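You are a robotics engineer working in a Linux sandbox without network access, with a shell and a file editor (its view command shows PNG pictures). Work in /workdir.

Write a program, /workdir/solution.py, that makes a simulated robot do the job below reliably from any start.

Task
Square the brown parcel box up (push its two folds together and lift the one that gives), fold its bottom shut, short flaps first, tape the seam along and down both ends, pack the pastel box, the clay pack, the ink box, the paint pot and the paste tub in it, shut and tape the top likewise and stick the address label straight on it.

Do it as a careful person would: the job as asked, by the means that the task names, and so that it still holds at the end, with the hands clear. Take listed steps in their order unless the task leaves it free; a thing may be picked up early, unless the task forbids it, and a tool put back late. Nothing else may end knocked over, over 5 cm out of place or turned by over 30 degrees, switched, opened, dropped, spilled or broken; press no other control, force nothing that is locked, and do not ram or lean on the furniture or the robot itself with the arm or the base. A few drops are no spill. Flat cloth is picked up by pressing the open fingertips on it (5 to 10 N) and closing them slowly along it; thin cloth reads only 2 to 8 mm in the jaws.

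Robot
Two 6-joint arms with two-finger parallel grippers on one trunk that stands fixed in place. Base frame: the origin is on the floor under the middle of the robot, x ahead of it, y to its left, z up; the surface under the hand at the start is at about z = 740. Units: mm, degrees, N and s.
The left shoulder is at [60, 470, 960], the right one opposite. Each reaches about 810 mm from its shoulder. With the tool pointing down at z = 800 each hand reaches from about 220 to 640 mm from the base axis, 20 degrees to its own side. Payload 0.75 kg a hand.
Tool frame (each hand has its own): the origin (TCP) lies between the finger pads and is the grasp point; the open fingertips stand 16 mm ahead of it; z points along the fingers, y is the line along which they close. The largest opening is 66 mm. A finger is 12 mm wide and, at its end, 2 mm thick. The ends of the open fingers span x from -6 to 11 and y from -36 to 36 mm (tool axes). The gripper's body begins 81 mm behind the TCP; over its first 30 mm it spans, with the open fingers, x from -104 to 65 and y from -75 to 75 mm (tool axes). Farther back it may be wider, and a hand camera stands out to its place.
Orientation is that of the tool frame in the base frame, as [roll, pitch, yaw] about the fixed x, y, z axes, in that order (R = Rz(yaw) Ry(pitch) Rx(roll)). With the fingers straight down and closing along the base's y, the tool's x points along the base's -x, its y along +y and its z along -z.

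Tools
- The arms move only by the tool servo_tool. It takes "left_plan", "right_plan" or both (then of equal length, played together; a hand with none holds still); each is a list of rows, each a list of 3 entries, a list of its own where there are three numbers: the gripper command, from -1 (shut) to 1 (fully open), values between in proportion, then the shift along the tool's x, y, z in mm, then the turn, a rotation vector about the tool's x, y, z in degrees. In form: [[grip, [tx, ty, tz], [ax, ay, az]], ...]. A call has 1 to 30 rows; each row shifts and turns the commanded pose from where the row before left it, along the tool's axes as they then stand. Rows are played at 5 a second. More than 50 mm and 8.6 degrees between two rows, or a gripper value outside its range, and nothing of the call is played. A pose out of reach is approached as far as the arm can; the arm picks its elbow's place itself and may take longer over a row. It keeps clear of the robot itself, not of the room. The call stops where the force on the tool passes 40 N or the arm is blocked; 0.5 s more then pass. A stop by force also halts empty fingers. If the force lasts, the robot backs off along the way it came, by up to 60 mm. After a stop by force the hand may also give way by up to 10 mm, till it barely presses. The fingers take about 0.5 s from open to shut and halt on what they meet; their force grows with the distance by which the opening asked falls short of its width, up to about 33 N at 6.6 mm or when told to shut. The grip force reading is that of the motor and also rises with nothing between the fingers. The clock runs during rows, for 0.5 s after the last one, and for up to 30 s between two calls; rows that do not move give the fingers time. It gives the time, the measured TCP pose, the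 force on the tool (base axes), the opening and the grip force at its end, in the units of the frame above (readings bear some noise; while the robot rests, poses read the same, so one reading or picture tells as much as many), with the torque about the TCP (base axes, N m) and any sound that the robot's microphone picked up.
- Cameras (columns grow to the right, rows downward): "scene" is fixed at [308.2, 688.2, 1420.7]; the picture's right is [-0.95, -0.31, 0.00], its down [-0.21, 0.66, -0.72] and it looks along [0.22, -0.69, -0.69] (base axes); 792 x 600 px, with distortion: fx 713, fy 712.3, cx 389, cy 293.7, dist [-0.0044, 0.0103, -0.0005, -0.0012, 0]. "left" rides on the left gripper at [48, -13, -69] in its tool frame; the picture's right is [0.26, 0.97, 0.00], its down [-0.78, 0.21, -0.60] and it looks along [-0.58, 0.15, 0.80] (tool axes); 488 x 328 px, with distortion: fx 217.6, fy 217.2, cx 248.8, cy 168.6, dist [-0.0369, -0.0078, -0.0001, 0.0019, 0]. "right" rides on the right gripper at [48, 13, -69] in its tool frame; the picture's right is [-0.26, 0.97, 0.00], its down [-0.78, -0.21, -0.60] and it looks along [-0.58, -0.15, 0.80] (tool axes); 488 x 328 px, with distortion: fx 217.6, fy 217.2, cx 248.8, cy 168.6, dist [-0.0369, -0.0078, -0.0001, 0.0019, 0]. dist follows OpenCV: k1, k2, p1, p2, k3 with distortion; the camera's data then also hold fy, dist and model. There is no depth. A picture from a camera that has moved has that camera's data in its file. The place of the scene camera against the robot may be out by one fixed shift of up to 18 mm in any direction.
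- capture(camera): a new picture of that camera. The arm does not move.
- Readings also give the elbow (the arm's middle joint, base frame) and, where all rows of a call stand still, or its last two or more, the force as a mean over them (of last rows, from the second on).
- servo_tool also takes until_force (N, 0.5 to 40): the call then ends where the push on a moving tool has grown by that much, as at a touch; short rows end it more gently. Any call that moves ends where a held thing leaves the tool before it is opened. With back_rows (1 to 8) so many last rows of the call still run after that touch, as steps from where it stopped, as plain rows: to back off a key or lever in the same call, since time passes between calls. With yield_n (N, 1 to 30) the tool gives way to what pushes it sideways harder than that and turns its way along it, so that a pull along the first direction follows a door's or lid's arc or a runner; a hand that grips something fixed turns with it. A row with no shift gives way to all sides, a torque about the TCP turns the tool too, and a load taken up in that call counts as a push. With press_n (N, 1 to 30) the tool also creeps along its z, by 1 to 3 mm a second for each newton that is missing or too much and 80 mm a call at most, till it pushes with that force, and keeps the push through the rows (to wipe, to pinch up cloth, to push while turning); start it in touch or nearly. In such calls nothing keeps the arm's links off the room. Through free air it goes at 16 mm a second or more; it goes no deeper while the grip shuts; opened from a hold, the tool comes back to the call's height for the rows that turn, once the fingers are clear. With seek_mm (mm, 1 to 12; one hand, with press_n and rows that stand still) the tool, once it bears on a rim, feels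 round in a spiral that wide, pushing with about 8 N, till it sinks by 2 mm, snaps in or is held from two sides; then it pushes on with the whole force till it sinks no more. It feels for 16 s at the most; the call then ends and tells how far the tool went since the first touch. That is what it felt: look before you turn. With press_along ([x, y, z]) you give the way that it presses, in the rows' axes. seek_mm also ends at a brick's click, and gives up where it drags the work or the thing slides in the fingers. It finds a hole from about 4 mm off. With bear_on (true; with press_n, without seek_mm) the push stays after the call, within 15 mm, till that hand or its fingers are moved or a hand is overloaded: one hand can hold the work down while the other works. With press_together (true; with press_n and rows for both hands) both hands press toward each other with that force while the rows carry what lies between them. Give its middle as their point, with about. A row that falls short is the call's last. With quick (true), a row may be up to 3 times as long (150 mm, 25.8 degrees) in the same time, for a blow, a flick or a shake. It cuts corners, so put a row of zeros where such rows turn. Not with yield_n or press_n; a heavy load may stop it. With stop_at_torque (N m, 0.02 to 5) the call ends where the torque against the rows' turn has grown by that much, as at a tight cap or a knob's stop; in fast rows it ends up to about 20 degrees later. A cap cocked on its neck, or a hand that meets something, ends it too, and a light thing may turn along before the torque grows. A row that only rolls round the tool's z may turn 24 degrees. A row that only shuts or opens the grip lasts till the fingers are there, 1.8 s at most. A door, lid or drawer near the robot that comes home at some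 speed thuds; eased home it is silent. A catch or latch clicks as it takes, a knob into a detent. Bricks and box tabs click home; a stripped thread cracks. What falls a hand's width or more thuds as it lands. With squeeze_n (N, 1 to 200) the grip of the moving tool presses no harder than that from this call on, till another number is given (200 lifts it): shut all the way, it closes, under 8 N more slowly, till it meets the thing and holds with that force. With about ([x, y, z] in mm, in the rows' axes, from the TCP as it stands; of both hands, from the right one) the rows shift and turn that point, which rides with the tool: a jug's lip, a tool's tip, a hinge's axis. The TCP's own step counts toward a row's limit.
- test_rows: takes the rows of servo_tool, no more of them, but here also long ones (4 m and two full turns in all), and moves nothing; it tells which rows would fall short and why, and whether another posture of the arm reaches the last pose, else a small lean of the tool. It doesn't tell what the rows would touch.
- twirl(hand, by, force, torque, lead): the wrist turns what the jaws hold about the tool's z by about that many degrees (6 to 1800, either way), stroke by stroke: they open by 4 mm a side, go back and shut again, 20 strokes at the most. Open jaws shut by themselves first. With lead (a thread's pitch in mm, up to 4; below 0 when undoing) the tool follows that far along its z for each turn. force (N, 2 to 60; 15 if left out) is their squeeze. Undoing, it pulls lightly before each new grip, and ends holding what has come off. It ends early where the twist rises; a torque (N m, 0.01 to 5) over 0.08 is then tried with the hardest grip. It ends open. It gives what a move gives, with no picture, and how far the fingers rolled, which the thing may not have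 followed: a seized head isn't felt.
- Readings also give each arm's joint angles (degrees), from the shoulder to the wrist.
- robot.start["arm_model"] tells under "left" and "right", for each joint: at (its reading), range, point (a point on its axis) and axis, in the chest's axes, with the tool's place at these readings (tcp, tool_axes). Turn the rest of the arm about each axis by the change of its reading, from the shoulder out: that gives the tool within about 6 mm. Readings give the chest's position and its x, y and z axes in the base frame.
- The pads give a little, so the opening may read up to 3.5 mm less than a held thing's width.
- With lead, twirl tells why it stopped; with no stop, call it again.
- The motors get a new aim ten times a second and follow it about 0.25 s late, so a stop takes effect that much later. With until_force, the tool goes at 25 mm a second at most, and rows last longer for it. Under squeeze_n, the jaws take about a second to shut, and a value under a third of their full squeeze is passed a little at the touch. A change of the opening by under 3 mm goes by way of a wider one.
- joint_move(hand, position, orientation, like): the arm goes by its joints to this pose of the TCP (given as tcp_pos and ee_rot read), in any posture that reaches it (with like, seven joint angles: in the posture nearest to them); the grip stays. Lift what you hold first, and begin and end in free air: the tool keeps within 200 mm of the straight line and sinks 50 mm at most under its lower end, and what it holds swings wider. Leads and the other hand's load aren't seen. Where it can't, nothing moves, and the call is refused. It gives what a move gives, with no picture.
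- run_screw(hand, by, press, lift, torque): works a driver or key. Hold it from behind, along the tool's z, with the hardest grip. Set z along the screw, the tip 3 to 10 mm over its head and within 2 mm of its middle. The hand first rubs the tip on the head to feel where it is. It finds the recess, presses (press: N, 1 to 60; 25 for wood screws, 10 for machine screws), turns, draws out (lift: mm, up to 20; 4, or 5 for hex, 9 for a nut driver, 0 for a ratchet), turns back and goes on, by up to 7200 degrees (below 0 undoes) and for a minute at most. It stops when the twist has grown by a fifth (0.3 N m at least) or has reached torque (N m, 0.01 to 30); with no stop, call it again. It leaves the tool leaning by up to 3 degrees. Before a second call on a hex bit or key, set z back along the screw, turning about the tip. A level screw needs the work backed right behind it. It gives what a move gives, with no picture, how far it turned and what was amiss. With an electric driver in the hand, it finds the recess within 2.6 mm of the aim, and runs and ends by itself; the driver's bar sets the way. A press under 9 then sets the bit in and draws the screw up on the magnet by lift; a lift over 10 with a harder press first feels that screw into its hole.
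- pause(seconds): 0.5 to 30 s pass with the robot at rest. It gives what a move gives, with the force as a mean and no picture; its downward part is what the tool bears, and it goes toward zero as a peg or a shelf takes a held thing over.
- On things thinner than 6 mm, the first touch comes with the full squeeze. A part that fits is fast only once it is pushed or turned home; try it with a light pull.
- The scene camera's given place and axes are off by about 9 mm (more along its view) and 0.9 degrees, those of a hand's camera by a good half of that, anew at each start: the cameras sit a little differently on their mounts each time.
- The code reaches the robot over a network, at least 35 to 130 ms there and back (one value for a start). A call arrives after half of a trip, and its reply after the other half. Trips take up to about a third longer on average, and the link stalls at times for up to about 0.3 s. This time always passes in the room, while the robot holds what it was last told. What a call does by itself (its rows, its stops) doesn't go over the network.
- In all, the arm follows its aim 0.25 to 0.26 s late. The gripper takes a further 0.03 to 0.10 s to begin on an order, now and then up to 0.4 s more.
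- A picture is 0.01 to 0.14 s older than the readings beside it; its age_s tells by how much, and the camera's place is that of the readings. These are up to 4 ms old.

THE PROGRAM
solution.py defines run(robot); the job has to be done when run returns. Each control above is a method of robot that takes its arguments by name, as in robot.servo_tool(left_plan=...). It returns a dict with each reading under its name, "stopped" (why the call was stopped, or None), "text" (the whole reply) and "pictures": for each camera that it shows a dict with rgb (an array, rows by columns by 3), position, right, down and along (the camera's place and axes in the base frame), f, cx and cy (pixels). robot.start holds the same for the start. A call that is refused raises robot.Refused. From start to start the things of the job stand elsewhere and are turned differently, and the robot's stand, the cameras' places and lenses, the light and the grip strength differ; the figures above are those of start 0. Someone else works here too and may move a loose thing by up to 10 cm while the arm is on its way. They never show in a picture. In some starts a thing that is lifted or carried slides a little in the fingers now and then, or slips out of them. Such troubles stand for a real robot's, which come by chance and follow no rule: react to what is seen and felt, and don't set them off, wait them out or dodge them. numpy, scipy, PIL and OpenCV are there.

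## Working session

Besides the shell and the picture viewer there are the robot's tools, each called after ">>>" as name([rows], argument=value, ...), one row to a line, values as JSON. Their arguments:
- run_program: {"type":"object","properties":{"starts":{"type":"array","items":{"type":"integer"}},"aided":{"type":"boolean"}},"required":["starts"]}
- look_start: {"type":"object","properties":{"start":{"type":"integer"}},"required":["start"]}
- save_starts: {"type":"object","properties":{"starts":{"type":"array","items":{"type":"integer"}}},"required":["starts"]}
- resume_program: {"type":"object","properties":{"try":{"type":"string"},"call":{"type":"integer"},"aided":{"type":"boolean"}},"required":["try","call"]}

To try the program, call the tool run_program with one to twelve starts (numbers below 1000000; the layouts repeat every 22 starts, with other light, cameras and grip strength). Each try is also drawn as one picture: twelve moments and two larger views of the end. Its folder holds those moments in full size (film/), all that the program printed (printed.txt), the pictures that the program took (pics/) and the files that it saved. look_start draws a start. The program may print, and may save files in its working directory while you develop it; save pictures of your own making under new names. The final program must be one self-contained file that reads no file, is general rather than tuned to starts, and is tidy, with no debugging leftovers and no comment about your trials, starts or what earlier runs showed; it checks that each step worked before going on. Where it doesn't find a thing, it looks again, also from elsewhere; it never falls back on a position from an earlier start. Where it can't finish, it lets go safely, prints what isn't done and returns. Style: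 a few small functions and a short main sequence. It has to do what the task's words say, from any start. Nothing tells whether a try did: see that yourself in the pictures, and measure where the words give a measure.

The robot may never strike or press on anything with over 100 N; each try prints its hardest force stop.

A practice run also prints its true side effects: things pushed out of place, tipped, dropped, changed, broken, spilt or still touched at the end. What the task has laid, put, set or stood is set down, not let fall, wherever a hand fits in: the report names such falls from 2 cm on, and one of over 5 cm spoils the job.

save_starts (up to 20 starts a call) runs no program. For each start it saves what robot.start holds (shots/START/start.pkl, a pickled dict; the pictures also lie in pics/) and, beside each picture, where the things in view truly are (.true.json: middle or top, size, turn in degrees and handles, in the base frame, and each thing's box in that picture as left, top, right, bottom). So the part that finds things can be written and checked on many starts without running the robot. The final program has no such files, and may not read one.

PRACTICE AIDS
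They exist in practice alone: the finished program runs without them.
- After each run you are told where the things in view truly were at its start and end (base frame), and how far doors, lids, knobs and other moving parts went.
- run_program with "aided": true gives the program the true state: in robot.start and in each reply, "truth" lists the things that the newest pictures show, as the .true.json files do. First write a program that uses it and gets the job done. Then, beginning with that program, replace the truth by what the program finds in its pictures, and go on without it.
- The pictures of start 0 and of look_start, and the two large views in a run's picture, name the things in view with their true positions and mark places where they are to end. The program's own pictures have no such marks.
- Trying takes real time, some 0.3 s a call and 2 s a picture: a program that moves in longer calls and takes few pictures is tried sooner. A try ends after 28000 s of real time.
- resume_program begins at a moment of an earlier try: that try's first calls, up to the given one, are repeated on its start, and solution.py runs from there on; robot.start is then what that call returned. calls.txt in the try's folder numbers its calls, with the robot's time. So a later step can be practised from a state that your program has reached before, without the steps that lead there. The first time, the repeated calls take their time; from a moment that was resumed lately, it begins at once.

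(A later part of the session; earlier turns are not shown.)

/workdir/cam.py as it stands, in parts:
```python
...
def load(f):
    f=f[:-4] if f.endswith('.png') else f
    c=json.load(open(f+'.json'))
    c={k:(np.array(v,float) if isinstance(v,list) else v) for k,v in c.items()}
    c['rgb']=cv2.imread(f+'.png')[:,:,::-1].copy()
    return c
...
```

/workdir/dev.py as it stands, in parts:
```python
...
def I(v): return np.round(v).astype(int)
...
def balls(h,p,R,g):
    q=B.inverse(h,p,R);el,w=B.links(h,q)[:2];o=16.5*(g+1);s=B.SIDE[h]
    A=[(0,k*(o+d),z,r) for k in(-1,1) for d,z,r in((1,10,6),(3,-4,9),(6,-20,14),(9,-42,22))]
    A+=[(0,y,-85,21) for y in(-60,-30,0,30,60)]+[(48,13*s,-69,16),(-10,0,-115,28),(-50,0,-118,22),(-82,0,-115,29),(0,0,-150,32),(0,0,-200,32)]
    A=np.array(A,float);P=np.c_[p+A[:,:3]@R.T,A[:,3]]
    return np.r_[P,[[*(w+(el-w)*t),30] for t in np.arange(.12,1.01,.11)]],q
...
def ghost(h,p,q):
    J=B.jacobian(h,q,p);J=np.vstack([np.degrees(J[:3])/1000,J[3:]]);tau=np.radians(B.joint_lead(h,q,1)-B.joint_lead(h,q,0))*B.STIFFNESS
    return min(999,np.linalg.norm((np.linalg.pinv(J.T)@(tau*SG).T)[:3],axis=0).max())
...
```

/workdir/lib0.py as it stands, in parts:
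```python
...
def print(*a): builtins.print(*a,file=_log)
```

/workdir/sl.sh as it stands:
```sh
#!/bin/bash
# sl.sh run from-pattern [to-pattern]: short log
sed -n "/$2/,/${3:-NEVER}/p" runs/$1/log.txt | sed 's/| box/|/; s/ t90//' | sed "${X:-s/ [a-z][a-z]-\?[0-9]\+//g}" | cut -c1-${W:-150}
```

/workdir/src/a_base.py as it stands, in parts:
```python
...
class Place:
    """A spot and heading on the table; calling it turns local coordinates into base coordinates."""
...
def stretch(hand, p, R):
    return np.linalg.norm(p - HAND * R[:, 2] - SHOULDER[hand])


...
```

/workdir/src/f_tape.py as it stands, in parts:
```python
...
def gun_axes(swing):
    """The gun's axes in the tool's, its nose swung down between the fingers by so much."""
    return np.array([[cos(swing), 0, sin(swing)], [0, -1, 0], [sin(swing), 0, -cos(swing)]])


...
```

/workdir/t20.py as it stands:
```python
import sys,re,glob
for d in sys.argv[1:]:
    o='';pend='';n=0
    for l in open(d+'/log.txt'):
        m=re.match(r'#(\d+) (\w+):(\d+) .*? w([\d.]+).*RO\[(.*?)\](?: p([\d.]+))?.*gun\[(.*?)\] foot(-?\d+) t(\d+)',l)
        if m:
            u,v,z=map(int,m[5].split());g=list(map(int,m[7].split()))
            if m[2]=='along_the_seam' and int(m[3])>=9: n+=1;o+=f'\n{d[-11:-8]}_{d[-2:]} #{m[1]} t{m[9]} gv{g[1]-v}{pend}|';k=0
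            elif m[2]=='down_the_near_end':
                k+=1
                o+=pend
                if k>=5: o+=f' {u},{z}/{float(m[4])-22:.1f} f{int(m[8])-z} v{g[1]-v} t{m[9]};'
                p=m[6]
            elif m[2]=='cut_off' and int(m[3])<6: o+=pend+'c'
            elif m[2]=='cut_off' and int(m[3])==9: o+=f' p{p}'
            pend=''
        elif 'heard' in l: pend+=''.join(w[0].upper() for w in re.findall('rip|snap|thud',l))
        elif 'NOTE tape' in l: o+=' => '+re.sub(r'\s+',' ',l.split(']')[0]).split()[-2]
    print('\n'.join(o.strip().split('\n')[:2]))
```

```bash
cd /workdir && python3 t20.py runs/094_* runs/095_* runs/096_* 2>&1| grep . | cut -c1-220
```

```text
095_45 #219 t91 gv0| -137,-14/-0.2 f-26 v-11 t93; -136,-10/-0.3 f-26 v-8 t94; -136,-14/-0.2 f-25 v-8 t94; -136,-24/-0.2 f-26 v-8 t93; -136,-34/-0.2 f-26 v-8 t93;cRccSc p2.5 => 57.
095_47 #223 t89 gv-3| -128,-13/-0.1 f-26 v-11 t90; -125,-11/-0.2 f-29 v-10 t91; -123,-15/-0.1 f-34 v-13 t91; -121,-23/0.3 f-36 v-14 t91; -119,-35/-0.1 f-39 v-14 t91;ccSc
095_57 #264 t90 gv6| -128,-17/-0.3 f-22 v-2 t91; -127,-14/-0.3 f-25 v-4 t92;R -125,-15/-0.3 f-27 v-3 t92; -125,-24/-0.3 f-27 v-4 t92; -125,-37/-0.3 f-28 v-4 t92;RcccSc p2.7 => 57.
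095_58 #181 t90 gv-4| -134,-16/-0.6 f-24 v-13 t94; -133,-16/-0.6 f-25 v-11 t95; -133,-16/-0.6 f-25 v-11 t95; -133,-25/0.3 f-26 v-12 t94; -132,-36/0.3 f-27 v-13 t94;ccSc p2.1
095_58 #250 t90 gv-3| -129,-14/0.0 f-22 v-11 t93; -128,-12/0.1 f-25 v-12 t94; -126,-17/0.2 f-26 v-11 t94; -126,-17/0.2 f-26 v-11 t94;
095_61 #220 t90 gv4| -126,-16/-0.1 f-22 v-4 t92; -125,-17/-0.1 f-24 v-5 t93; -124,-18/0.1 f-25 v-6 t93; -123,-25/0.1 f-27 v-6 t93; -123,-37/0.1 f-27 v-6 t93;ccSc p1.9
095_62 #225 t90 gv7| -135,-13/-0.1 f-24 v-2 t93;R -135,-12/-0.1 f-25 v0 t93; -135,-12/-0.1 f-25 v0 t93;R -135,-26/-0.1 f-25 v0 t92;R -135,-36/-0.1 f-25 v0 t92;cccSc p3.2
096_51 #173 t87 gv3| -123,-13/-0.4 f-25 v-2 t89; -119,-15/0.0 f-31 v-2 t90; -116,-15/0.2 f-34 v-4 t90; -113,-26/1.1 f-40 v-7 t91; -111,-37/0.9 f-43 v-9 t92;ccSc p2.3 => 0.
096_51 #242 t87 gv2| -122,-14/-0.3 f-24 v-3 t90;R -112,-15/0.1 f-26 v-3 t90; -109,-16/0.0 f-31 v-6 t91; -106,-30/0.6 f-38 v-9 t91; -102,-38/0.9 f-43 v-11 t92;cScc p2.5 => 0.
096_58 #153 t86 gv-4| -129,-10/-0.5 f-25 v-10 t92; -129,-8/-0.5 f-29 v-9 t92; -129,-8/-0.4 f-29 v-9 t93; -128,-24/-0.4 f-29 v-11 t92; -128,-34/-0.4 f-30 v-11 t92;ccSc p2.5 => -1.
096_58 #223 t87 gv-4| -125,-8/-0.3 f-26 v-10 t91; -122,-6/0.1 f-31 v-12 t93; -119,-12/0.4 f-35 v-15 t93; -117,-21/0.4 f-38 v-16 t94; -115,-34/0.5 f-40 v-18 t94;cScc p2.5 => -1.
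096_66 #154 t89 gv5| -132,-14/-0.1 f-22 v1 t92;R -130,-11/0.0 f-25 v1 t93; -130,-11/0.0 f-25 v1 t93;R -130,-24/0.0 f-25 v2 t92;R -130,-36/0.0 f-25 v2 t92;ccSc p3.3 => 54.
096_66 #420 t88 gv4|R -129,-9/-0.3 f-23 v-1 t91; -129,-7/-0.3 f-24 v1 t92; -128,-8/-0.3 f-25 v0 t92;R -128,-23/-0.3 f-24 v-1 t92;R -128,-33/-0.3 f-25 v0 t92;cccSc p3.3 => 49.
096_68 #173 t90 gv4| -134,-12/0.0 f-25 v-2 t93; -134,-11/0.1 f-26 v-1 t93; -133,-11/0.1 f-26 v-1 t93;R -133,-23/0.1 f-26 v-2 t93; -133,-33/0.1 f-26 v-1 t93;RccSc p2.5 => 58.
096_68 #475 t88 gv7| -131,-14/-0.5 f-22 v1 t90;R -128,-10/-0.3 f-26 v2 t91; -127,-14/-0.1 f-27 v3 t90; -126,-21/0.0 f-29 v2 t90;R -126,-31/0.0 f-30 v1 t90;SRccSc p2.5 => 47.
096_69 #175 t88 gv-2| -133,-12/-0.5 f-24 v-7 t93; -132,-9/-0.5 f-26 v-6 t93; -132,-10/-0.4 f-27 v-7 t94; -131,-23/-0.4 f-28 v-6 t93; -131,-33/-0.4 f-28 v-8 t93;ccSc p2.5 => 1.
096_69 #376 t91 gv-1| -129,-12/-0.2 f-26 v-5 t93; -127,-12/-0.2 f-31 v-4 t94; -125,-12/0.2 f-33 v-5 t94; -124,-21/0.2 f-35 v-5 t94; -123,-32/0.0 f-36 v-6 t94;cScc p2.5 => 1.
=> -0.
096_72 #174 t89 gv0| -134,-13/-0.6 f-23 v-6 t93;R -133,-10/-0.2 f-25 v-3 t94; -133,-10/-0.2 f-25 v-4 t94;R -133,-23/-0.2 f-25 v-3 t93; -133,-31/-0.2 f-25 v-3 t93;RcRccSc p3.2 => 50.
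096_72 #460 t89 gv-1| -128,-11/-0.2 f-22 v-6 t92;R -127,-9/-0.2 f-25 v-7 t93; -127,-10/-0.3 f-25 v-5 t93;R -127,-20/-0.3 f-25 v-5 t93; -127,-31/-0.3 f-25 v-6 t93;cRccSRSc p3.3 => 46.
096_77 #173 t88 gv1| -124,-10/-0.7 f-23 v-3 t91; -121,-14/0.1 f-29 v-4 t92; -118,-13/0.6 f-34 v-5 t93; -117,-22/0.8 f-36 v-7 t93; -115,-34/0.6 f-38 v-8 t94;cScc p2.3 => -1.
096_77 #244 t87 gv1| -125,-12/-0.3 f-23 v-3 t91; -120,-11/-0.2 f-25 v-3 t91; -118,-13/0.2 f-30 v-5 t92; -117,-22/0.0 f-31 v-6 t92; -116,-36/0.1 f-33 v-6 t92;ccSc p2.5 => -0.
096_78 #174 t90 gv1R|R -135,-16/0.1 f-23 v-6 t94; -134,-14/0.2 f-25 v-4 t95; -134,-15/0.2 f-25 v-5 t94; -134,-25/0.2 f-25 v-5 t94; -134,-37/-0.2 f-24 v-4 t94;ccSc p2.5 => -1.
096_78 #245 t88 gv-1| -123,-11/0.1 f-30 v-6 t95; -122,-12/0.0 f-32 v-7 t96; -122,-13/-0.1 f-33 v-7 t96; -120,-25/0.2 f-35 v-7 t96; -120,-36/0.3 f-36 v-8 t96;ccSc p2.5 => -0.
096_81 #173 t87 gv6R| -133,-15/-0.2 f-24 v-4 t92;R -132,-12/-0.2 f-25 v-3 t93; -131,-12/-0.2 f-26 v-3 t93;R -132,-24/-0.2 f-26 v-4 t93;R -131,-37/-0.2 f-26 v-5 t93;cccSc p3.1 => 53.
096_81 #484 t88 gv0| -127,-11/-0.5 f-24 v-4 t91; -126,-10/-0.5 f-27 v-6 t92; -126,-10/-0.5 f-27 v-6 t92;R -124,-23/-0.1 f-29 v-6 t93;R -124,-35/-0.1 f-29 v-6 t93;SRcSRcSc p3.2 => 45.
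096_82 #227 t89 gv3| -125,-12/-0.3 f-23 v-1 t91; -122,-12/-0.2 f-28 v-2 t93;R -120,-16/-0.2 f-31 v-4 t93; -120,-25/-0.1 f-32 v-4 t93;R -120,-35/-0.1 f-32 v-4 t93;ccSc p3.2 => 51.
096_82 #509 t90 gv1| -127,-13/-0.3 f-24 v-3 t93; -121,-13/-0.3 f-25 v-1 t93; -120,-17/-0.3 f-27 v-3 t93; -119,-28/-0.3 f-27 v-4 t93; -119,-36/-0.3 f-29 v-4 t93;ccSc p3.1 => -0.
096_85 #226 t88 gv0| -134,-14/-0.6 f-31 v-5 t94; -134,-13/-0.5 f-32 v-4 t94;R -134,-14/-0.5 f-33 v-3 t94; -133,-24/-0.5 f-33 v-3 t93; -133,-37/-0.5 f-33 v-4 t94;ccSc p3.3 => 54.
```

```bash
cd /workdir && cat dry.py; cat > t21.py <<'E'
import dev,numpy as np
B=dev.B
from dev import balls,ghost,I
for name,pl,top in (('bottom',B.FOLDING,B.BOTTOM),('top',B.SHUTTING,B.TOP)):
  for du,dv,dy in ((9,0,0),(-10,0,0),(9,-20,0),(9,20,0),(9,0,6),(9,0,-6)):
    box=B.Place(*pl(du,dv,0)[:2],pl.yaw+dy)
    o=''
    for lean in (67,74,80,86):
      R=box.R@B.Ry(-lean)@B.Rx(-1)@B.ON_END;ax=B.gun_axes(49)
      p=box(-128,0,top-38)-R@B.ROLLER;R=R@ax
      P,q=balls('right',p,R,-1);N=P[P[:,0]-P[:,3]<175]
      o+=f' | L{lean} q{I(q[1:])} s{B.stretch("right",p,R):.0f} tb{(P[:,2]-P[:,3]).min()-740:.0f} st{(N[:,2]-N[:,3]).min()-840 if len(N) else 99:.0f} g{ghost("right",p,q):.0f}'
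    print(name,du,dv,dy,o.replace('  ',' ').replace('  ',' '))
print(B.BOTTOM,B.TOP)
E
NOMALLOC=1 python3 t21.py
```

```text
import sys;sys.path.insert(0,'/workdir')
from dev import *
L=pickle.load(open('/workdir/layouts.pkl','rb'))
GX={15:459,12:470,9:559}
for n in map(int,sys.argv[1:] or [11]):
    T={k.replace('brown parcel ',''):t for k,t in L[n%22].items()};t=T['box inside'];flat=vec(*(vec(*t['top'])+B.Rz(t['yaw']+90)@vec(40,0,0))[:2],t['yaw']+90);seen=[0]
    def locate(self,views,model,guesses,doubt,agree=2,least=0):
        name=name_of(model);bot=self.arms
        if name=='FLAT_BOX': x=flat if bot.box is None else sys._getframe(3).f_locals['goal']
        elif name=='GUN': x=vec(GX.get(n,496),flat[1]-365,0) if bot.gun is None else bot.gun.pose+(0,-10,-20)*np.array(sys._getframe(3).f_code.co_name=='straighten_gun')
        elif name=='LABEL' or any(g.model is model for g in B.GOODS): x=truth_of(name,T)
        else: G=guesses(views[0]) if callable(guesses) else guesses;x=vec(*G[len(G)//2+(len(G)==5 or G[0][-1]==65)])
        self.state=np.append(self.state[:36],x);return x
    B.Eyes.locate=locate;B.Eyes.fit=lambda s,v,m,g=None,*a,**k:s.state[36:] if g is None else g[0];B.Eyes.learn_mount=lambda s,h:True
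    B.colour_spots=lambda *a:[];B.check_hold=lambda b,g:True;w0=B.Arms.width;B.Arms.width=lambda s,h:22 if sys._getframe(1).f_code.co_name=='take_gun' else s.reply[h+'_width']
    if hasattr(B,'hold_of_gun'): B.hold_of_gun=lambda *a:None
    B.View.colours=lambda s,p:np.full((4,3),np.nan)
    B.View.colours=lambda s,p:np.full((len(p),3),np.nan)
    for k in('cut_off',): setattr(B,k,lambda *a,f=getattr(B,k):f(*a) or True)
    r=Dry(n);print('--',n);make(limit=200)(r);print('sim s',r.rows/5)
bottom 9 0 0  | L67 q[ 45 62 -73 86 32] s548 tb190 st90 g30 | L74 q[ 51 58 -77 90 30] s556 tb159 st59 g32 | L80 q[ 57 55 -81 92 28] s563 tb131 st31 g34 | L86 q[ 62 52 -85 95 26] s569 tb104 st4 g37
bottom -10 0 0  | L67 q[ 49 55 -72 89 30] s562 tb190 st90 g34 | L74 q[ 55 51 -77 92 27] s570 tb159 st59 g38 | L80 q[ 60 47 -81 94 25] s577 tb131 st31 g42 | L86 q[ 66 43 -85 96 22] s583 tb104 st4 g47
bottom 9 -20 0  | L67 q[ 42 67 -73 87 35] s534 tb190 st90 g27 | L74 q[ 48 64 -77 90 33] s542 tb159 st59 g29 | L80 q[ 53 61 -80 93 32] s549 tb131 st31 g30 | L86 q[ 58 58 -84 96 30] s555 tb104 st4 g32
bottom 9 20 0  | L67 q[ 49 55 -73 86 28] s563 tb190 st90 g34 | L74 q[ 55 51 -78 89 26] s571 tb159 st59 g38 | L80 q[ 60 47 -81 92 24] s577 tb131 st31 g42 | L86 q[ 66 43 -85 94 22] s583 tb104 st4 g47
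bottom 9 0 6  | L67 q[ 37 78 -75 81 38] s507 tb190 st90 g23 | L74 q[ 42 75 -79 85 38] s514 tb159 st59 g24 | L80 q[ 47 73 -82 88 37] s520 tb131 st31 g25 | L86 q[ 52 71 -86 91 36] s525 tb104 st4 g26
bottom 9 0 -6  | L67 q[ 57 39 -72 93 23] s588 tb190 st90 g54 | L74 q[ 65 30 -77 96 18] s597 tb159 st59 g77 | L80 q[ 74 19 -82 98 11] s604 tb131 st31 g183 | L86 q[ 81 11 -86 99 6] s611 tb104 st4 g8
top 9 0 0  | L67 q[ 51 67 -76 80 42] s536 tb109 st9 g28 | L74 q[ 58 61 -79 84 39] s549 tb78 st-22 g30 | L80 q[ 64 56 -83 88 37] s560 tb50 st-50 g34 | L86 q[ 70 51 -86 91 34] s570 tb23 st-77 g38
top -10 0 0  | L67 q[ 54 62 -75 82 39] s548 tb109 st9 g30 | L74 q[ 61 55 -78 86 37] s561 tb78 st-22 g34 | L80 q[ 67 49 -82 89 33] s572 tb50 st-50 g39 | L86 q[ 74 43 -85 92 29] s583 tb23 st-77 g47
top 9 -20 0  | L67 q[ 48 73 -76 80 45] s521 tb109 st9 g25 | L74 q[ 55 68 -79 85 43] s534 tb78 st-22 g27 | L80 q[ 61 63 -82 88 41] s545 tb50 st-50 g29 | L86 q[ 67 58 -85 92 38] s556 tb23 st-77 g32
top 9 20 0  | L67 q[ 55 60 -76 79 38] s552 tb109 st9 g31 | L74 q[ 62 54 -80 84 35] s564 tb78 st-22 g35 | L80 q[ 68 48 -83 87 32] s575 tb50 st-50 g41 | L86 q[ 75 41 -87 90 29] s585 tb23 st-77 g49
top 9 0 6  | L67 q[ 44 82 -79 75 49] s493 tb109 st9 g22 | L74 q[ 50 78 -83 80 48] s505 tb78 st-22 g23 | L80 q[ 56 75 -85 84 46] s515 tb50 st-50 g24 | L86 q[ 61 71 -88 87 45] s526 tb23 st-77 g26
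top 9 0 -6  | L67 q[ 62 46 -73 86 33] s578 tb109 st9 g43 | L74 q[ 70 36 -77 90 27] s592 tb78 st-22 g60 | L80 q[ 80 23 -81 93 20] s603 tb50 st-50 g127 | L86 q[ 89 11 -86 95 13] s613 tb23 st-77 g7
176 95
```

```bash
cd /workdir && grep "NOTE tape" runs/096_start85/log.txt; NOMALLOC=1 python3 - <<'E'
import pickle,glob,dev
for f in sorted(glob.glob('runs/096_start58/ov/*.pkl')):
    d=pickle.load(open(f,'rb'))
    if 'hold_of_gun' in d['where']:
        print(f,d['T']['red tape gun'],d['T']['box'],d['T'].get('box inside'),d['box'].pose);break
E
awk '/#236 /,/#252 /' runs/096_start69/log.txt | cut -c1-150; awk '/#160 /,/#176 /' runs/096_start71/log.txt | cut -c1-150
```

```text
 NOTE tape [60. 57. 58. 58. 60. 60. 58. 57. 57. 58. 62. 54. 17.] [[36] [40]]
runs/096_start58/ov/129.pkl {'name': 'red tape gun', 'centre': [563.0, -194.0, 1081.0], 'size': [307.0, 125.0, 58.0], 'yaw': 72.0, 'tilt': 90, 'foot_top_z': [928.0, 1235.0], 'handles': [[549.0, -184.0, 1175.0]]} {'name': 'brown parcel box', 'centre': [456.0, -24.0, 866.0], 'size': [220.0, 91.0, 4.0], 'yaw': 145.0, 'tilt': 90, 'foot_top_z': [821.0, 912.0]} {'name': 'brown parcel box inside', 'top': [408.0, -91.0, 906.0], 'size': [208.0, 148.0], 'yaw': 145.0} [411.  -84.8 -35.3]
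#236 on_the_flaps:3 t458 F[-5 -3 -2] w21.8 RO[91 -5 17] p2.3 ld[0 4 0] gun[146 -4 150] foot-5 t88
 #237 heard: rip
#237 on_the_flaps:3 t459 F[4 3 6] w21.8 RO[72 -1 17] p2.3 ld[-3 7 0] gun[118 -1 154] foot-4 t88
 #238 heard: rip
#238 on_the_flaps:3 t461 F[5 3 5] w21.8 RO[47 2 16] p2.3 ld[-6 8 0] gun[88 2 155] foot-4 t88
#239 along_the_seam:7 t466 l:[404 -20 958] e[-1 -1 3] F[-7 6 -1] w33.2 RO[45 2 17] p2.3 ld[-8 7 0] gun[87 2 154] foot-4 t88
#240 along_the_seam:8 t468 l:[405 -20 925] e[1 0 6] F[0 -2 22] w31.5 RO[44 1 16] p2.3 ld[-8 7 0] gun[86 1 154] foot-4 t88
 #241 heard: rip
#241 on_the_flaps:3 t470 F[3 1 0] w21.8 RO[8 0 16] p2.3 ld[-8 7 0] gun[39 1 157] foot-5 t88
 #242 heard: rip
#242 on_the_flaps:3 t472 F[4 4 4] w21.8 RO[-21 0 16] p2.3 ld[-7 7 0] gun[11 1 157] foot-5 t88
 #243 heard: rip
#243 on_the_flaps:3 t473 F[-2 -4 -1] w21.8 RO[-50 2 16] p2.3 ld[-7 7 0] gun[-20 4 157] foot-5 t89
#244 on_the_flaps:3 t475 F[1 -9 0] w21.8 RO[-52 2 16] p2.3 ld[-7 6 0] gun[-24 3 158] foot-5 t89
 #245 heard: rip
#245 on_the_flaps:3 t476 F[3 -13 -1] w21.9 RO[-56 0 16] p2.3 ld[-15 4 0] gun[-31 2 158] foot-6 t88
 PRINT Letting go to look again: the roller does not run on the flaps.
#246 lay_gun_aside:4 t479 F[3 5 -2] w21.9 RO[-53 -28 47] p2.3 ld[0 0 0] gun[-14 -30 187] foot27 t89
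 #247 heard: snap
#247 lay_gun_aside:5 t480 F[3 3 -3] w21.9 RO[5 -151 72] p2.3 ld[0 0 0] gun[56 -153 208] foot54 t89
#248 return_gun:2 t484 F[0 0 -2] w21.8 RO[464 -352 -9] p2.3 ld[0 0 0] gun[344 -342 64] foot-45 t33
#249 return_gun:3 t485 F[0 0 -2] w21.8 RO[471 -343 -111] p2.3 ld[0 0 0] gun[351 -335 -39] foot-147 t33
#250 return_gun:5 t489 r:[411 -534 751] e[3 6 0] F[0 -1 -1] w21.8 | box[451 -12 866] y144 t90 bb90 fb90 ft3 lb90 rb90 rw89
#251 return_gun:6 t490 r:[412 -532 751] e[4 7 0] F[0 -1 2] w65.5 | box[451 -12 866] y144 t90 bb90 fb90 ft3 lb90 rb90 rw89
#252 return_gun:8 t492 r:[381 -528 949] e[2 1 0] F[1 0 -3] w65.5 | box[451 -12 866] y144 t90 bb90 fb90 ft3 lb90 lw89 rb90
 #160 heard: rip
#160 up_the_far_end:15 t318 F[-2 -6 -9] w23.1 RO[107 -1 -11] p3.2 ld[0 -1 -3] gun[181 -4 119] foot-36 t89
#161 up_the_far_end:19 t319 F[-2 -6 -9] w23.1 RO[107 0 -3] p3.2 ld[0 0 -3] gun[180 -2 128] foot-27 t89
#162 up_the_far_end:20 t321 F[-4 -2 -8] w21.9 RO[98 0 18] p3.2 ld[0 -1 -3] gun[165 -2 147] foot-12 t88
 #163 heard: rip
#163 up_the_far_end:22 t323 F[4 2 3] w21.9 l:[386 -68 919] e[7 3 11] F[-1 4 18] w49.7 RO[93 2 16] p3.2 ld[0 2 0] gun[155 -1 147] foot-11 t89
#164 on_the_flaps:3 t324 F[-5 -3 -2] w21.9 RO[90 -7 17] p3.2 ld[0 4 0] gun[145 -3 151] foot-6 t86
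 #165 heard: rip
#165 on_the_flaps:3 t326 F[7 3 6] w21.9 RO[74 0 16] p3.2 ld[-3 8 0] gun[119 3 154] foot-4 t86
 #166 heard: rip
#166 on_the_flaps:3 t328 F[3 3 4] w21.9 RO[48 1 17] p3.2 ld[-7 8 0] gun[89 4 155] foot-5 t86
#167 along_the_seam:7 t333 l:[419 -30 957] e[1 0 2] F[-6 5 -1] w33.6 RO[43 1 17] p3.2 ld[-8 7 0] gun[86 4 155] foot-5 t86
#168 along_the_seam:8 t335 l:[421 -33 925] e[3 -1 7] F[2 -3 22] w32.5 RO[43 1 17] p3.2 ld[-8 7 0] gun[85 4 155] foot-5 t86
 #169 heard: rip
#169 on_the_flaps:3 t337 F[5 4 5] w21.9 RO[11 3 17] p3.2 ld[-8 7 0] gun[41 6 157] foot-6 t86
 #170 heard: rip
#170 on_the_flaps:3 t339 F[4 3 4] w21.9 RO[-19 3 18] p3.2 ld[-9 6 0] gun[9 5 158] foot-6 t87
 #171 heard: rip
#171 on_the_flaps:3 t341 F[5 4 4] w21.9 RO[-48 0 17] p3.2 ld[-9 4 0] gun[-19 3 158] foot-6 t87
#172 on_the_flaps:3 t342 F[1 -11 0] w21.9 RO[-52 -2 17] p3.2 ld[-10 4 0] gun[-26 1 158] foot-6 t86
#173 on_the_flaps:3 t344 F[4 -14 1] w21.9 RO[-55 0 17] p3.2 ld[-17 5 0] gun[-32 1 159] foot-6 t86
 PRINT Letting go to look again: the roller does not run on the flaps.
 #174 heard: rip
#174 lay_gun_aside:4 t346 F[5 7 -2] w21.9 RO[-53 -26 43] p3.2 ld[0 0 0] gun[-15 -25 182] foot21 t87
 #175 heard: snap
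#175 lay_gun_aside:5 t348 F[4 2 0] w21.9 RO[5 -147 68] p3.2 ld[0 0 0] gun[56 -146 204] foot48 t86
#176 return_gun:2 t352 F[1 0 -3] w21.9 RO[408 -229 -14] p3.2 ld[0 0 0] gun[297 -221 67] foot-43 t34
```

```bash
cd /workdir && X='s/zz//' W=230 ./sl.sh 096_start85 "== to_shutting" | head -48; cat src/z_main.py
```

```text
== to_shutting #436 real 1304
#437 look:2 t797 l:[313 151 1073] e[-1 1 0] F[3 -1 -1] w65.6 r:[318 -137 1052] e[0 1 3] F[2 0 -2] w65.8 |[408 98 788] y-26 bb90 ft5 lw90
#438 look:2 t798 l:[312 188 1052] e[-1 0 1] F[2 -1 -1] w65.6 r:[314 -129 1054] e[0 1 3] F[1 0 -1] w65.8 |[408 98 788] y-26 ft5 lb90 lw90
 fit OPEN_BOX #440 left ok q0.71 n125 s58 x[366.5 26.9 -25.5] err[-5.5 2.3 0.5] 0.1s
 fit OPEN_BOX #441 right ok q0.81 n120 s67 x[365.8 27.7 -25.5] err[-6.2 3. 0.5] 0.1s
#442 clasp:2 t806 l:[410 153 932] e[1 0 2] F[-4 2 0] w65.6 r:[295 -82 931] e[0 2 1] F[-2 -2 0] w0.1 |[408 98 788] y-26 bb90 fb90 ft5 lw90
#443 clasp:3 t807 l:[395 125 795] e[-1 -1 0] F[-4 3 2] w65.6 r:[309 -53 798] e[0 4 3] F[-1 -2 3] w0.1 |[408 98 788] y-26 bb90 fb90 ft5 lb90 lw90 rb90
#444 clasp:4 t808 l:[398 125 795] e[2 -1 0] F[4 -2 -3] w65.6 r:[307 -55 795] e[-2 2 0] F[1 0 2] w0.1 |[408 98 788] y-26 bb90 fb90 ft5 lb90 lw90 rb90
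#445 clasp:4 t809 l:[397 126 795] e[0 0 0] F[4 -2 -3] w65.6 r:[308 -58 795] e[0 0 0] F[2 2 -4] w0.1 |[408 98 788] y-26 bb90 fb90 ft5 lb90 lw90 rb90
#446 clasp:5 t811 l:[394 116 797] e[4 4 2] F[4 12 -5] w65.9 r:[318 -45 795] e[3 -1 0] F[-6 -13 4] w0.1 |[411 99 789] y-26 t91 bb90 fb90 ft5 lb90 lw90 rb90
#447 slide_box:6 t813 l:[443 24 799] e[8 4 4] F[-3 14 -1] w65.9 r:[350 -129 796] e[4 0 0] F[0 -7 -6] w0.1 |[457 5 790] y-32 t91 bb90 fb90 ft5 lb90 lw90 rb90
#448 unclasp:1 t815 l:[450 42 794] e[2 0 -1] F[0 0 0] w65.7 r:[332 -147 796] e[-1 3 1] F[2 2 -4] w0.1 |[449 2 788] y-31 bb90 fb90 ft5 lb90 lw90 rb90
#449 unclasp:2 t816 l:[472 81 963] e[1 1 3] F[7 -3 -1] w65.7 r:[310 -188 961] e[0 0 1] F[1 0 -2] w0.1 |[449 2 788] y-31 bb90 fb90 ft5 lw90
#450 look:2 t822 l:[351 96 1053] e[-1 0 1] F[4 -3 0] w65.7 r:[350 -221 1051] e[-1 0 0] F[2 1 -2] w66.0 |[449 2 788] y-31 ft5 lb90 lw90
 fit OPEN_BOX #452 left ok q0.72 n125 s59 x[399.7 -64.3 -31.1] err[-7.1 3.6 -0.1] 0.1s
 fit OPEN_BOX #453 right ok q0.80 n117 s64 x[400.5 -63.8 -30.9] err[-6.3 4.2 0.1] 0.1s
== fold_top #453 real 1350
#454 fold_short_flaps:9 t829 l:[258 6 970] e[0 -3 3] F[0 4 0] w0.0 r:[522 -139 941] e[3 -4 0] F[-6 -3 -1] w0.0 |[449 2 788] y-31 ft5 lw90 rb90
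#455 fold_short_flaps:10 t830 l:[287 -6 880] e[3 -3 4] F[0 0 2] w0.0 r:[517 -130 876] e[2 -2 0] F[0 0 1] w0.0 |[449 2 788] y-31 ft5 lb90 lw90 rb90
 #456 stopped in row 11 (right hand): the arm was blocked (hand on something outside); the commanded pose is now the measured one
 AFRESH left clock: 833.2/left_tcp_pos: [306.6 -37.3 882.6]/left_ee_rot: [153.5 43.7 119.9]/left_contact_force: [-0.4 -1.1 -0.7]/left_wrist_torque: [-0.03 0.02 -0.09]/left_width: 0.0/left_finger_force: 23.3/left_joint angles: [76.
 AFRESH right clock: 833.2/left_tcp_pos: [306.6 -37.3 882.6]/left_ee_rot: [153.5 43.7 119.9]/left_contact_force: [-0.4 -1.1 -0.7]/left_wrist_torque: [-0.03 0.02 -0.09]/left_width: 0.0/left_finger_force: 23.3/left_joint angles: [76
 TEXT [('left_joint angles' [76.4 32.2 0.0 92.3 -65.9 41.2 74.0]) ('right_joint angles' [25.7 35.8 0.0 74.9 28.9 59.4 -34.7])]
#456 fold_short_flaps:12 t833 l:[302 -51 876] e[0 0 0] F[0 -1 -1] w0.0 r:[516 -150 879] e[0 0 0] F[-4 -2 0] w0.0 |[446 -25 788] y-28 ft5 lb90 lw90 rb90
 PRINT Letting go to look again: stopped in row 11 (right hand): the arm was blocked (hand on something outside); the commanded pose is now the measured one.
#457 release:1 t834 r:[523 -154 882] e[6 -4 3] F[2 0 -2] w20.0 |[445 -25 787] y-28 ft5 lb90 lw90 rb90
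#458 release:2 t836 r:[522 -164 906] e[4 1 1] F[3 2 -1] w20.0 |[445 -25 787] y-28 ft5 lb90 lw90
#459 let_go:9 t837 r:[519 -166 1011] e[2 -1 0] F[0 2 -2] w20.0 |[445 -25 787] y-28 bb90 ft5 lb90 lw90
#460 release:1 t838 l:[300 -53 880] e[-2 -1 3] F[0 -4 -4] w19.9 |[452 -25 787] y-30 bb90 ft5 lb90 lw90
#461 release:2 t840 l:[284 -41 903] e[3 -1 7] F[2 -5 -2] w20.0 |[452 -25 788] y-30 bb90 ft5 lb90 lw90
#462 let_go:9 t841 l:[284 -41 1023] e[2 0 7] F[1 -1 -2] w20.0 |[452 -25 788] y-30 ft5 lw90 rb90
#463 look:2 t847 l:[350 95 975] e[1 0 5] F[4 -3 -3] w66.2 r:[349 -220 969] e[0 3 -2] F[4 0 -2] w65.7 |[452 -25 788] y-30 bb90 ft5 lw90
 fit WALLS #465 left ok q0.59 n78 s26 x[407.1 -88.7 -29.7] err[-3.9 7. 0.3] 0.1s
 fit WALLS #466 right ok q0.71 n73 s33 x[407.1 -89.9 -29.6] err[-3.9 5.8 0.4] 0.1s
#467 fold_short_flaps:9 t854 l:[263 -20 972] e[0 0 6] F[-1 4 1] w0.0 r:[530 -159 943] e[3 -1 2] F[-6 -2 -1] w0.0 |[452 -25 788] y-30 ft5 lw90 rb90
#468 fold_short_flaps:10 t855 l:[291 -31 879] e[2 0 3] F[0 4 1] w0.0 r:[525 -152 877] e[2 0 1] F[1 0 2] w0.0 |[452 -25 788] y-30 ft5 lb90 lw90 rb90
 #469 stopped in row 12 (right hand): the arm was blocked (hand on something outside); the commanded pose is now the measured one
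 AFRESH left clock: 858.2/left_tcp_pos: [303.2 -72.5 873.9]/left_ee_rot: [154.3 42.7 120.4]/left_contact_force: [-0.1 -4.7 -0.1]/left_wrist_torque: [-0.08 0.03 -0.11]/left_width: 0.0/left_finger_force: 25.0/left_joint angles: [77.
 AFRESH right clock: 858.2/left_tcp_pos: [303.2 -72.5 873.9]/left_ee_rot: [154.3 42.7 120.4]/left_contact_force: [-0.1 -4.7 -0.1]/left_wrist_torque: [-0.08 0.03 -0.11]/left_width: 0.0/left_finger_force: 25.0/left_joint angles: [77
 TEXT [('left_joint angles' [77.5 38.6 0.0 81.7 -60.0 43.9 67.7]) ('right_joint angles' [23.5 34.5 0.0 77.0 29.2 59.0 -38.8])]
#469 fold_short_flaps:12 t858 l:[299 -86 869] e[0 0 0] F[0 -5 0] w0.0 r:[521 -170 880] e[0 0 0] F[-3 -2 0] w0.0 |[441 -52 788] y-25 ft5 lb90 lw90 rb90
 PRINT Letting go to look again: stopped in row 12 (right hand): the arm was blocked (hand on something outside); the commanded pose is now the measured one.
#470 release:1 t859 r:[527 -174 884] e[5 -4 4] F[0 0 -3] w19.9 |[439 -53 787] y-25 ft5 lb90 lw90 rb90
#471 release:2 t860 r:[524 -185 908] e[3 0 2] F[1 -1 -3] w20.3 |[439 -53 787] y-25 ft5 lb90 lw90
#472 let_go:9 t862 r:[525 -185 1013] e[3 -1 2] F[1 1 -2] w20.3 |[439 -53 787] y-25 bb90 ft5 lb90 lw90
#473 release:1 t863 l:[296 -84 869] e[-3 2 0] F[-1 -1 -3] w19.8 |[445 -52 787] y-27 bb90 ft5 lb90 lw90
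#474 release:2 t864 l:[281 -75 894] e[2 1 6] F[1 -6 -3] w19.8 |[445 -52 787] y-27 bb90 ft5 lb90 lw90
#475 let_go:9 t866 l:[280 -74 1021] e[2 2 6] F[0 -2 -3] w19.8 |[445 -52 787] y-27 ft5 lw90 rb90


# ---------------------------------------------------------------- the job

STEPS = (survey, make_room, open_up, stand_on_end, square_up, fold_bottom, tape_bottom, turn_over,
         pack, to_shutting, fold_top, tape_top, label, straighten_gun)


def run(robot):
    bot = Worker(robot)
    for done, step in enumerate(STEPS):
        try:
            step(bot)
        except (Trouble, robot.Refused) as trouble:
            let_go(bot, HANDS)
            print(f"Stopped: {trouble}. Not done: " + "; ".join(left.__doc__ for left in STEPS[done:]))
            return
    print("The parcel is packed, taped and labelled.")
```

```bash
cd /workdir && ls runs/096_start85/ov | tail -14; ls runs/096_start85/film; python3 -c "
import cv2,numpy as np,glob
f=sorted(glob.glob('runs/096_start85/ov/4[5-9]*.jpg'));print(f)
ims=[cv2.imread(x) for x in f[:6]]
cv2.imwrite('v/ee.png',np.vstack([np.hstack(ims[0:2]),np.hstack(ims[2:4]),np.hstack(ims[4:6])]))"
```

```text
466.pkl
466_WALLS.jpg
478.pkl
478_WALLS.jpg
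479.pkl
479_WALLS.jpg
490.pkl
490_WALLS.jpg
491.pkl
491_WALLS.jpg
503.pkl
503_WALLS.jpg
504.pkl
504_WALLS.jpg
00_0s.png
01_31s.png
02_78s.png
03_115s.png
04_174s.png
05_218s.png
06_309s.png
07_388s.png
08_545s.png
09_671s.png
10_879s.png
11_921s.png
['runs/096_start85/ov/452_OPEN_BOX.jpg', 'runs/096_start85/ov/453_OPEN_BOX.jpg', 'runs/096_start85/ov/465_WALLS.jpg', 'runs/096_start85/ov/466_WALLS.jpg', 'runs/096_start85/ov/478_WALLS.jpg', 'runs/096_start85/ov/479_WALLS.jpg', 'runs/096_start85/ov/490_WALLS.jpg', 'runs/096_start85/ov/491_WALLS.jpg']
```

View /workdir/v/ee.png

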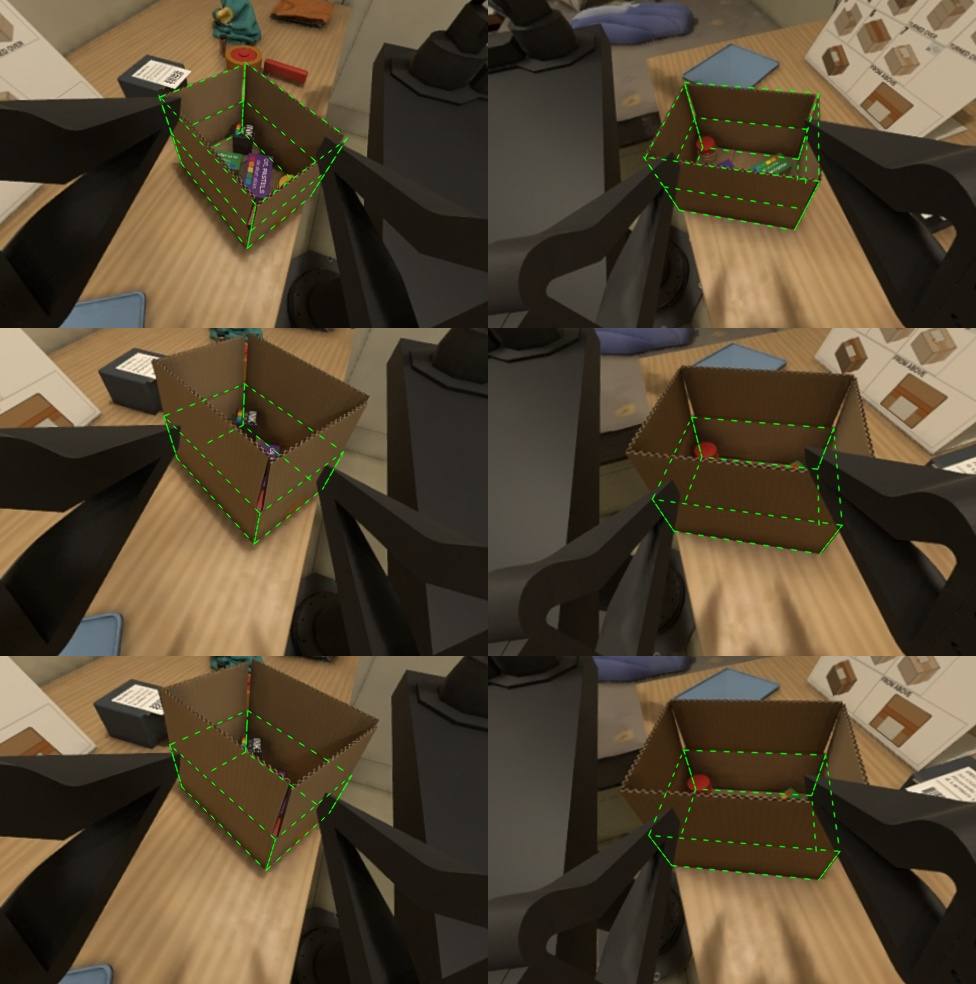

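View /workdir/runs/096_start85/film/10_879s.png

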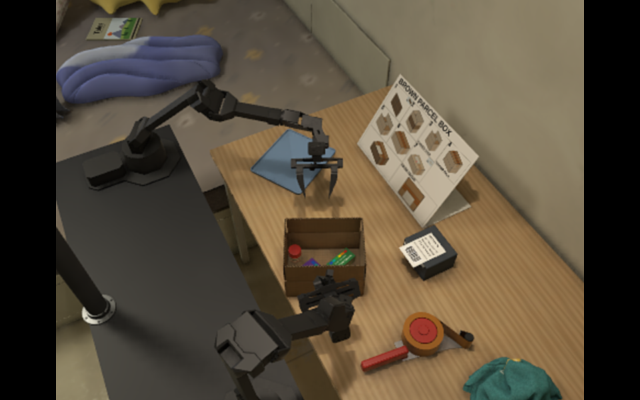

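```bash
cd /workdir && NOMALLOC=1 python3 - <<'E'
import pickle,glob,dev
for f in ('452','465','504'):
    d=pickle.load(open(f'runs/096_start85/ov/{f}.pkl','rb'))
    print({k:(t.get('now')) for k,t in d['T'].items() if 'now' in t})
for k,t in d['T'].items():
    if any(w in k for w in('ink','pastel','clay','paint','paste')): print(k,t['centre'],t['foot_top_z'],t['tilt'],t['yaw'])
E
for s in 66 68 72 81 82 51; do X='s/zz//' W=200 ./sl.sh 096_start$s "== fold_top" | sed -n 3,4p; done
```

```text
{'box left bottom flap': 89.8, 'box front bottom flap': 90.1, 'box back bottom flap': 89.8, 'box left wall': 89.9, 'box right bottom flap': 89.8, 'box back wall': 90.1, 'box right wall': 89.9, 'box right top flap': 0.2, 'box back top flap': -0.8, 'box left top flap': -0.8, 'box front top flap': 5.2}
{'box left bottom flap': 89.8, 'box front bottom flap': 90.1, 'box back bottom flap': 89.9, 'box left wall': 89.9, 'box right bottom flap': 89.8, 'box back wall': 90.1, 'box right wall': 89.9, 'box right top flap': 1.4, 'box back top flap': -0.8, 'box left top flap': 1.4, 'box front top flap': 5.2}
{'box left bottom flap': 89.7, 'box front bottom flap': 90.0, 'box back bottom flap': 90.0, 'box left wall': 89.9, 'box right bottom flap': 89.7, 'box back wall': 90.1, 'box right wall': 89.9, 'box right top flap': 1.4, 'box back top flap': -0.7, 'box left top flap': 1.4, 'box front top flap': 5.2}
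pastel box [382.0, -103.0, 758.0] [747.0, 769.0] 0 103.0
clay pack [464.0, -103.0, 761.0] [747.0, 775.0] 0 -167.0
ink box [440.0, -171.0, 775.0] [747.0, 802.0] 0 105.0
paint pot [357.0, -12.0, 770.0] [747.0, 793.0] 0 -119.0
paste tub [315.0, -98.0, 765.0] [747.0, 783.0] 0 150.0
#357 fold_short_flaps:10 t665 l:[284 -3 874] e[-3 3 -2] F[0 3 2] w0.2 r:[521 -125 877] e[-1 0 1] F[0 0 2] w0.0 |[450 6 787] y-31 lb90 lw89 rb90
#358 fold_short_flaps:12 t670 l:[356 -44 822] e[2 0 7] F[3 -5 4] w0.2 r:[459 -92 817] e[5 -4 2] F[6 4 1] w0.0 |[447 5 787] y-32 bt-7 lb90 lt108 lw89 rb90 rt109
#416 fold_short_flaps:10 t761 l:[288 -3 876] e[4 0 0] F[0 3 1] w0.0 r:[517 -124 877] e[0 0 1] F[2 1 2] w0.2 |[448 5 787] y-31 lb90 lw89 rb90
#417 fold_short_flaps:12 t766 l:[358 -43 825] e[7 -2 9] F[4 -4 4] w0.0 r:[458 -93 817] e[7 -7 2] F[7 4 2] w0.2 |[447 2 787] y-32 lb90 lt107 lw89 rb90 rt109
#397 fold_short_flaps:10 t714 l:[284 -1 878] e[0 2 2] F[0 3 2] w0.0 r:[515 -127 877] e[-2 0 1] F[0 0 2] w0.0 |[449 1 787] y-32 lb90 lw89 rb90
#398 fold_short_flaps:12 t719 l:[353 -43 822] e[2 0 7] F[4 -6 2] w0.0 r:[457 -93 818] e[6 -6 3] F[7 4 0] w0.0 |[448 -3 787] y-33 lb90 lt108 lw89 rb90 rt108
#422 fold_short_flaps:10 t751 l:[284 -1 876] e[2 2 0] F[-1 2 1] w0.0 r:[516 -123 877] e[1 2 1] F[1 0 2] w0.0 |[443 7 788] y-31 lb90 lw89 rb90
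#423 fold_short_flaps:12 t756 l:[352 -42 822] e[3 -1 7] F[3 -6 3] w0.0 r:[458 -92 819] e[9 -6 4] F[8 4 2] w0.0 |[443 5 788] y-32 bt-7 lb90 lt108 lw89 rb90 rt110
#448 fold_short_flaps:10 t810 l:[296 0 877] e[5 0 1] F[0 0 2] w0.0 r:[525 -126 877] e[3 1 1] F[1 0 2] w0.0 |[451 6 787] y-32 lb90 lw89 rb90
#449 fold_short_flaps:12 t815 l:[366 -40 822] e[9 1 7] F[3 -6 3] w0.0 r:[464 -91 819] e[9 -4 4] F[7 4 3] w0.0 |[448 4 787] y-32 bt-4 lb90 lt104 lw89 rb90 rt110
#601 fold_short_flaps:10 t1112 l:[285 -4 876] e[2 1 0] F[0 -1 2] w0.0 r:[519 -127 878] e[2 -1 2] F[1 0 2] w0.1 |[450 6 787] y-31 lb90 lw89 rb90
#602 fold_short_flaps:12 t1117 l:[355 -42 823] e[5 1 7] F[2 -4 6] w0.0 r:[462 -94 820] e[11 -7 5] F[6 3 4] w0.1 |[445 7 788] y-31 bt-8 lb90 lt108 lw89 rb90 rt109
```

```bash
cd /workdir && grep -E " ft-?[0-9]+" runs/096_start85/log.txt | sed -E 's/^(#[0-9]+ [a-z_:0-9]+).*( ft-?[0-9]+).*/\1\2/' | awk '$3!=p{print; p=$3}' | head -30; for s in 66 81; do grep -E " bt-?[0-9]+" runs/096_start$s/log.txt | sed -E 's/^(#[0-9]+ [a-z_:0-9]+).*( bt-?[0-9]+).*/\1\2/' | awk '$3!=p{print; p=$3}' | head -8; done; X='s/zz//' W=220 ./sl.sh 096_start66 "== fold_top" "== tape_top" | sed -E 's/ [lr]:\[.*\|/ |/' ; cat src/e_box.py | sed -n '/^def clasp/,$p'
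```

```text
#255 clasp:2 ft5
#358 fold_short_flaps:12 bt-7
#372 fold_long_flaps:32 bt90
#85 stand_up:17 bt-4
#122 fold_long_flaps:28 bt3
#125 fold_long_flaps:32 bt-3
#126 fold_long_flaps:34 bt-4
#423 fold_short_flaps:12 bt-7
#436 fold_long_flaps:32 bt90
== fold_top #355 real 1118
#356 fold_short_flaps:9 t664 |[450 6 787] y-31 lw89 rb90
#357 fold_short_flaps:10 t665 |[450 6 787] y-31 lb90 lw89 rb90
#358 fold_short_flaps:12 t670 |[447 5 787] y-32 bt-7 lb90 lt108 lw89 rb90 rt109
#359 fold_short_flaps:13 t671 |[447 4 787] y-32 bb90 lb90 lt108 lw89 rt56
#360 fold_long_flaps:18 t672 |[447 4 787] y-32 bb90 lb90 lt108 lw89 rt56
#361 fold_long_flaps:19 t674 |[447 4 787] y-32 bb90 lb90 lt108 lw89 rt56
#362 fold_long_flaps:19 t674 |[447 4 787] y-32 bb90 lb90 lt108 lw89 rt56
 WARN fold_long_flaps:20 {'arms': (0 12)}
#363 fold_long_flaps:20 t678 |[447 4 787] y-32 bb90 fb90 lb90 lt108 lw89 rt109
#364 fold_long_flaps:23 t679 |[447 4 787] y-32 bb90 fb90 lt97 rb90 rt110
#365 fold_long_flaps:24 t681 |[447 4 787] y-32 bb90 fb90 lt97 rb90 rt110
#366 fold_long_flaps:25 t682 |[447 4 787] y-32 bb90 fb90 lt97 rb90 rt110
#367 pinch_flap:1 t683 |[447 4 787] y-32 bb90 fb90 lt97 rb90 rt110
#368 fold_long_flaps:27 t687 |[447 4 787] y-32 bb90 fb90 ft52 lt97 lw89 rt110
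#369 fold_long_flaps:28 t688 |[447 2 787] y-33 bb90 fb90 ft52 lt88 lw89 rt87
#370 fold_long_flaps:29 t690 |[447 2 787] y-33 bb90 fb90 ft52 lb90 lt88 lw89 rt87
#371 fold_long_flaps:30 t692 |[447 1 787] y-32 fb90 ft56 lb90 lt88 lw89 rt87
#372 fold_long_flaps:32 t696 |[447 1 787] y-32 bb90 bt90 ft57 lt90 lw89 rt90
#373 fold_long_flaps:34 t698 |[447 1 787] y-32 bb90 bt90 ft48 lt90 lw89 rt90
#374 fold_long_flaps:35 t698 |[448 1 787] y-32 bb90 bt90 ft40 lt90 lw89 rt90
#375 fold_long_flaps:36 t703 |[448 2 787] y-32 bb90 bt90 ft31 lt90 rb90 rt90 rw89
#376 fold_long_flaps:37 t706 |[448 2 787] y-32 bb90 bt90 ft90 lt90 lw89 rt90
#377 fold_long_flaps:38 t707 |[448 2 787] y-32 bt90 ft90 lb90 lt90 lw89 rt90
#378 fold_long_flaps:39 t709 |[448 2 787] y-32 bt90 fb90 ft90 lb90 lt90 lw89 rt90
 fit model #379 left ok q0.74 n49 s24 x[405.5 -67.8 -31.7] err[1.8 -1.2 0.3] 0.1s
== tape_top #379 real 1215
```

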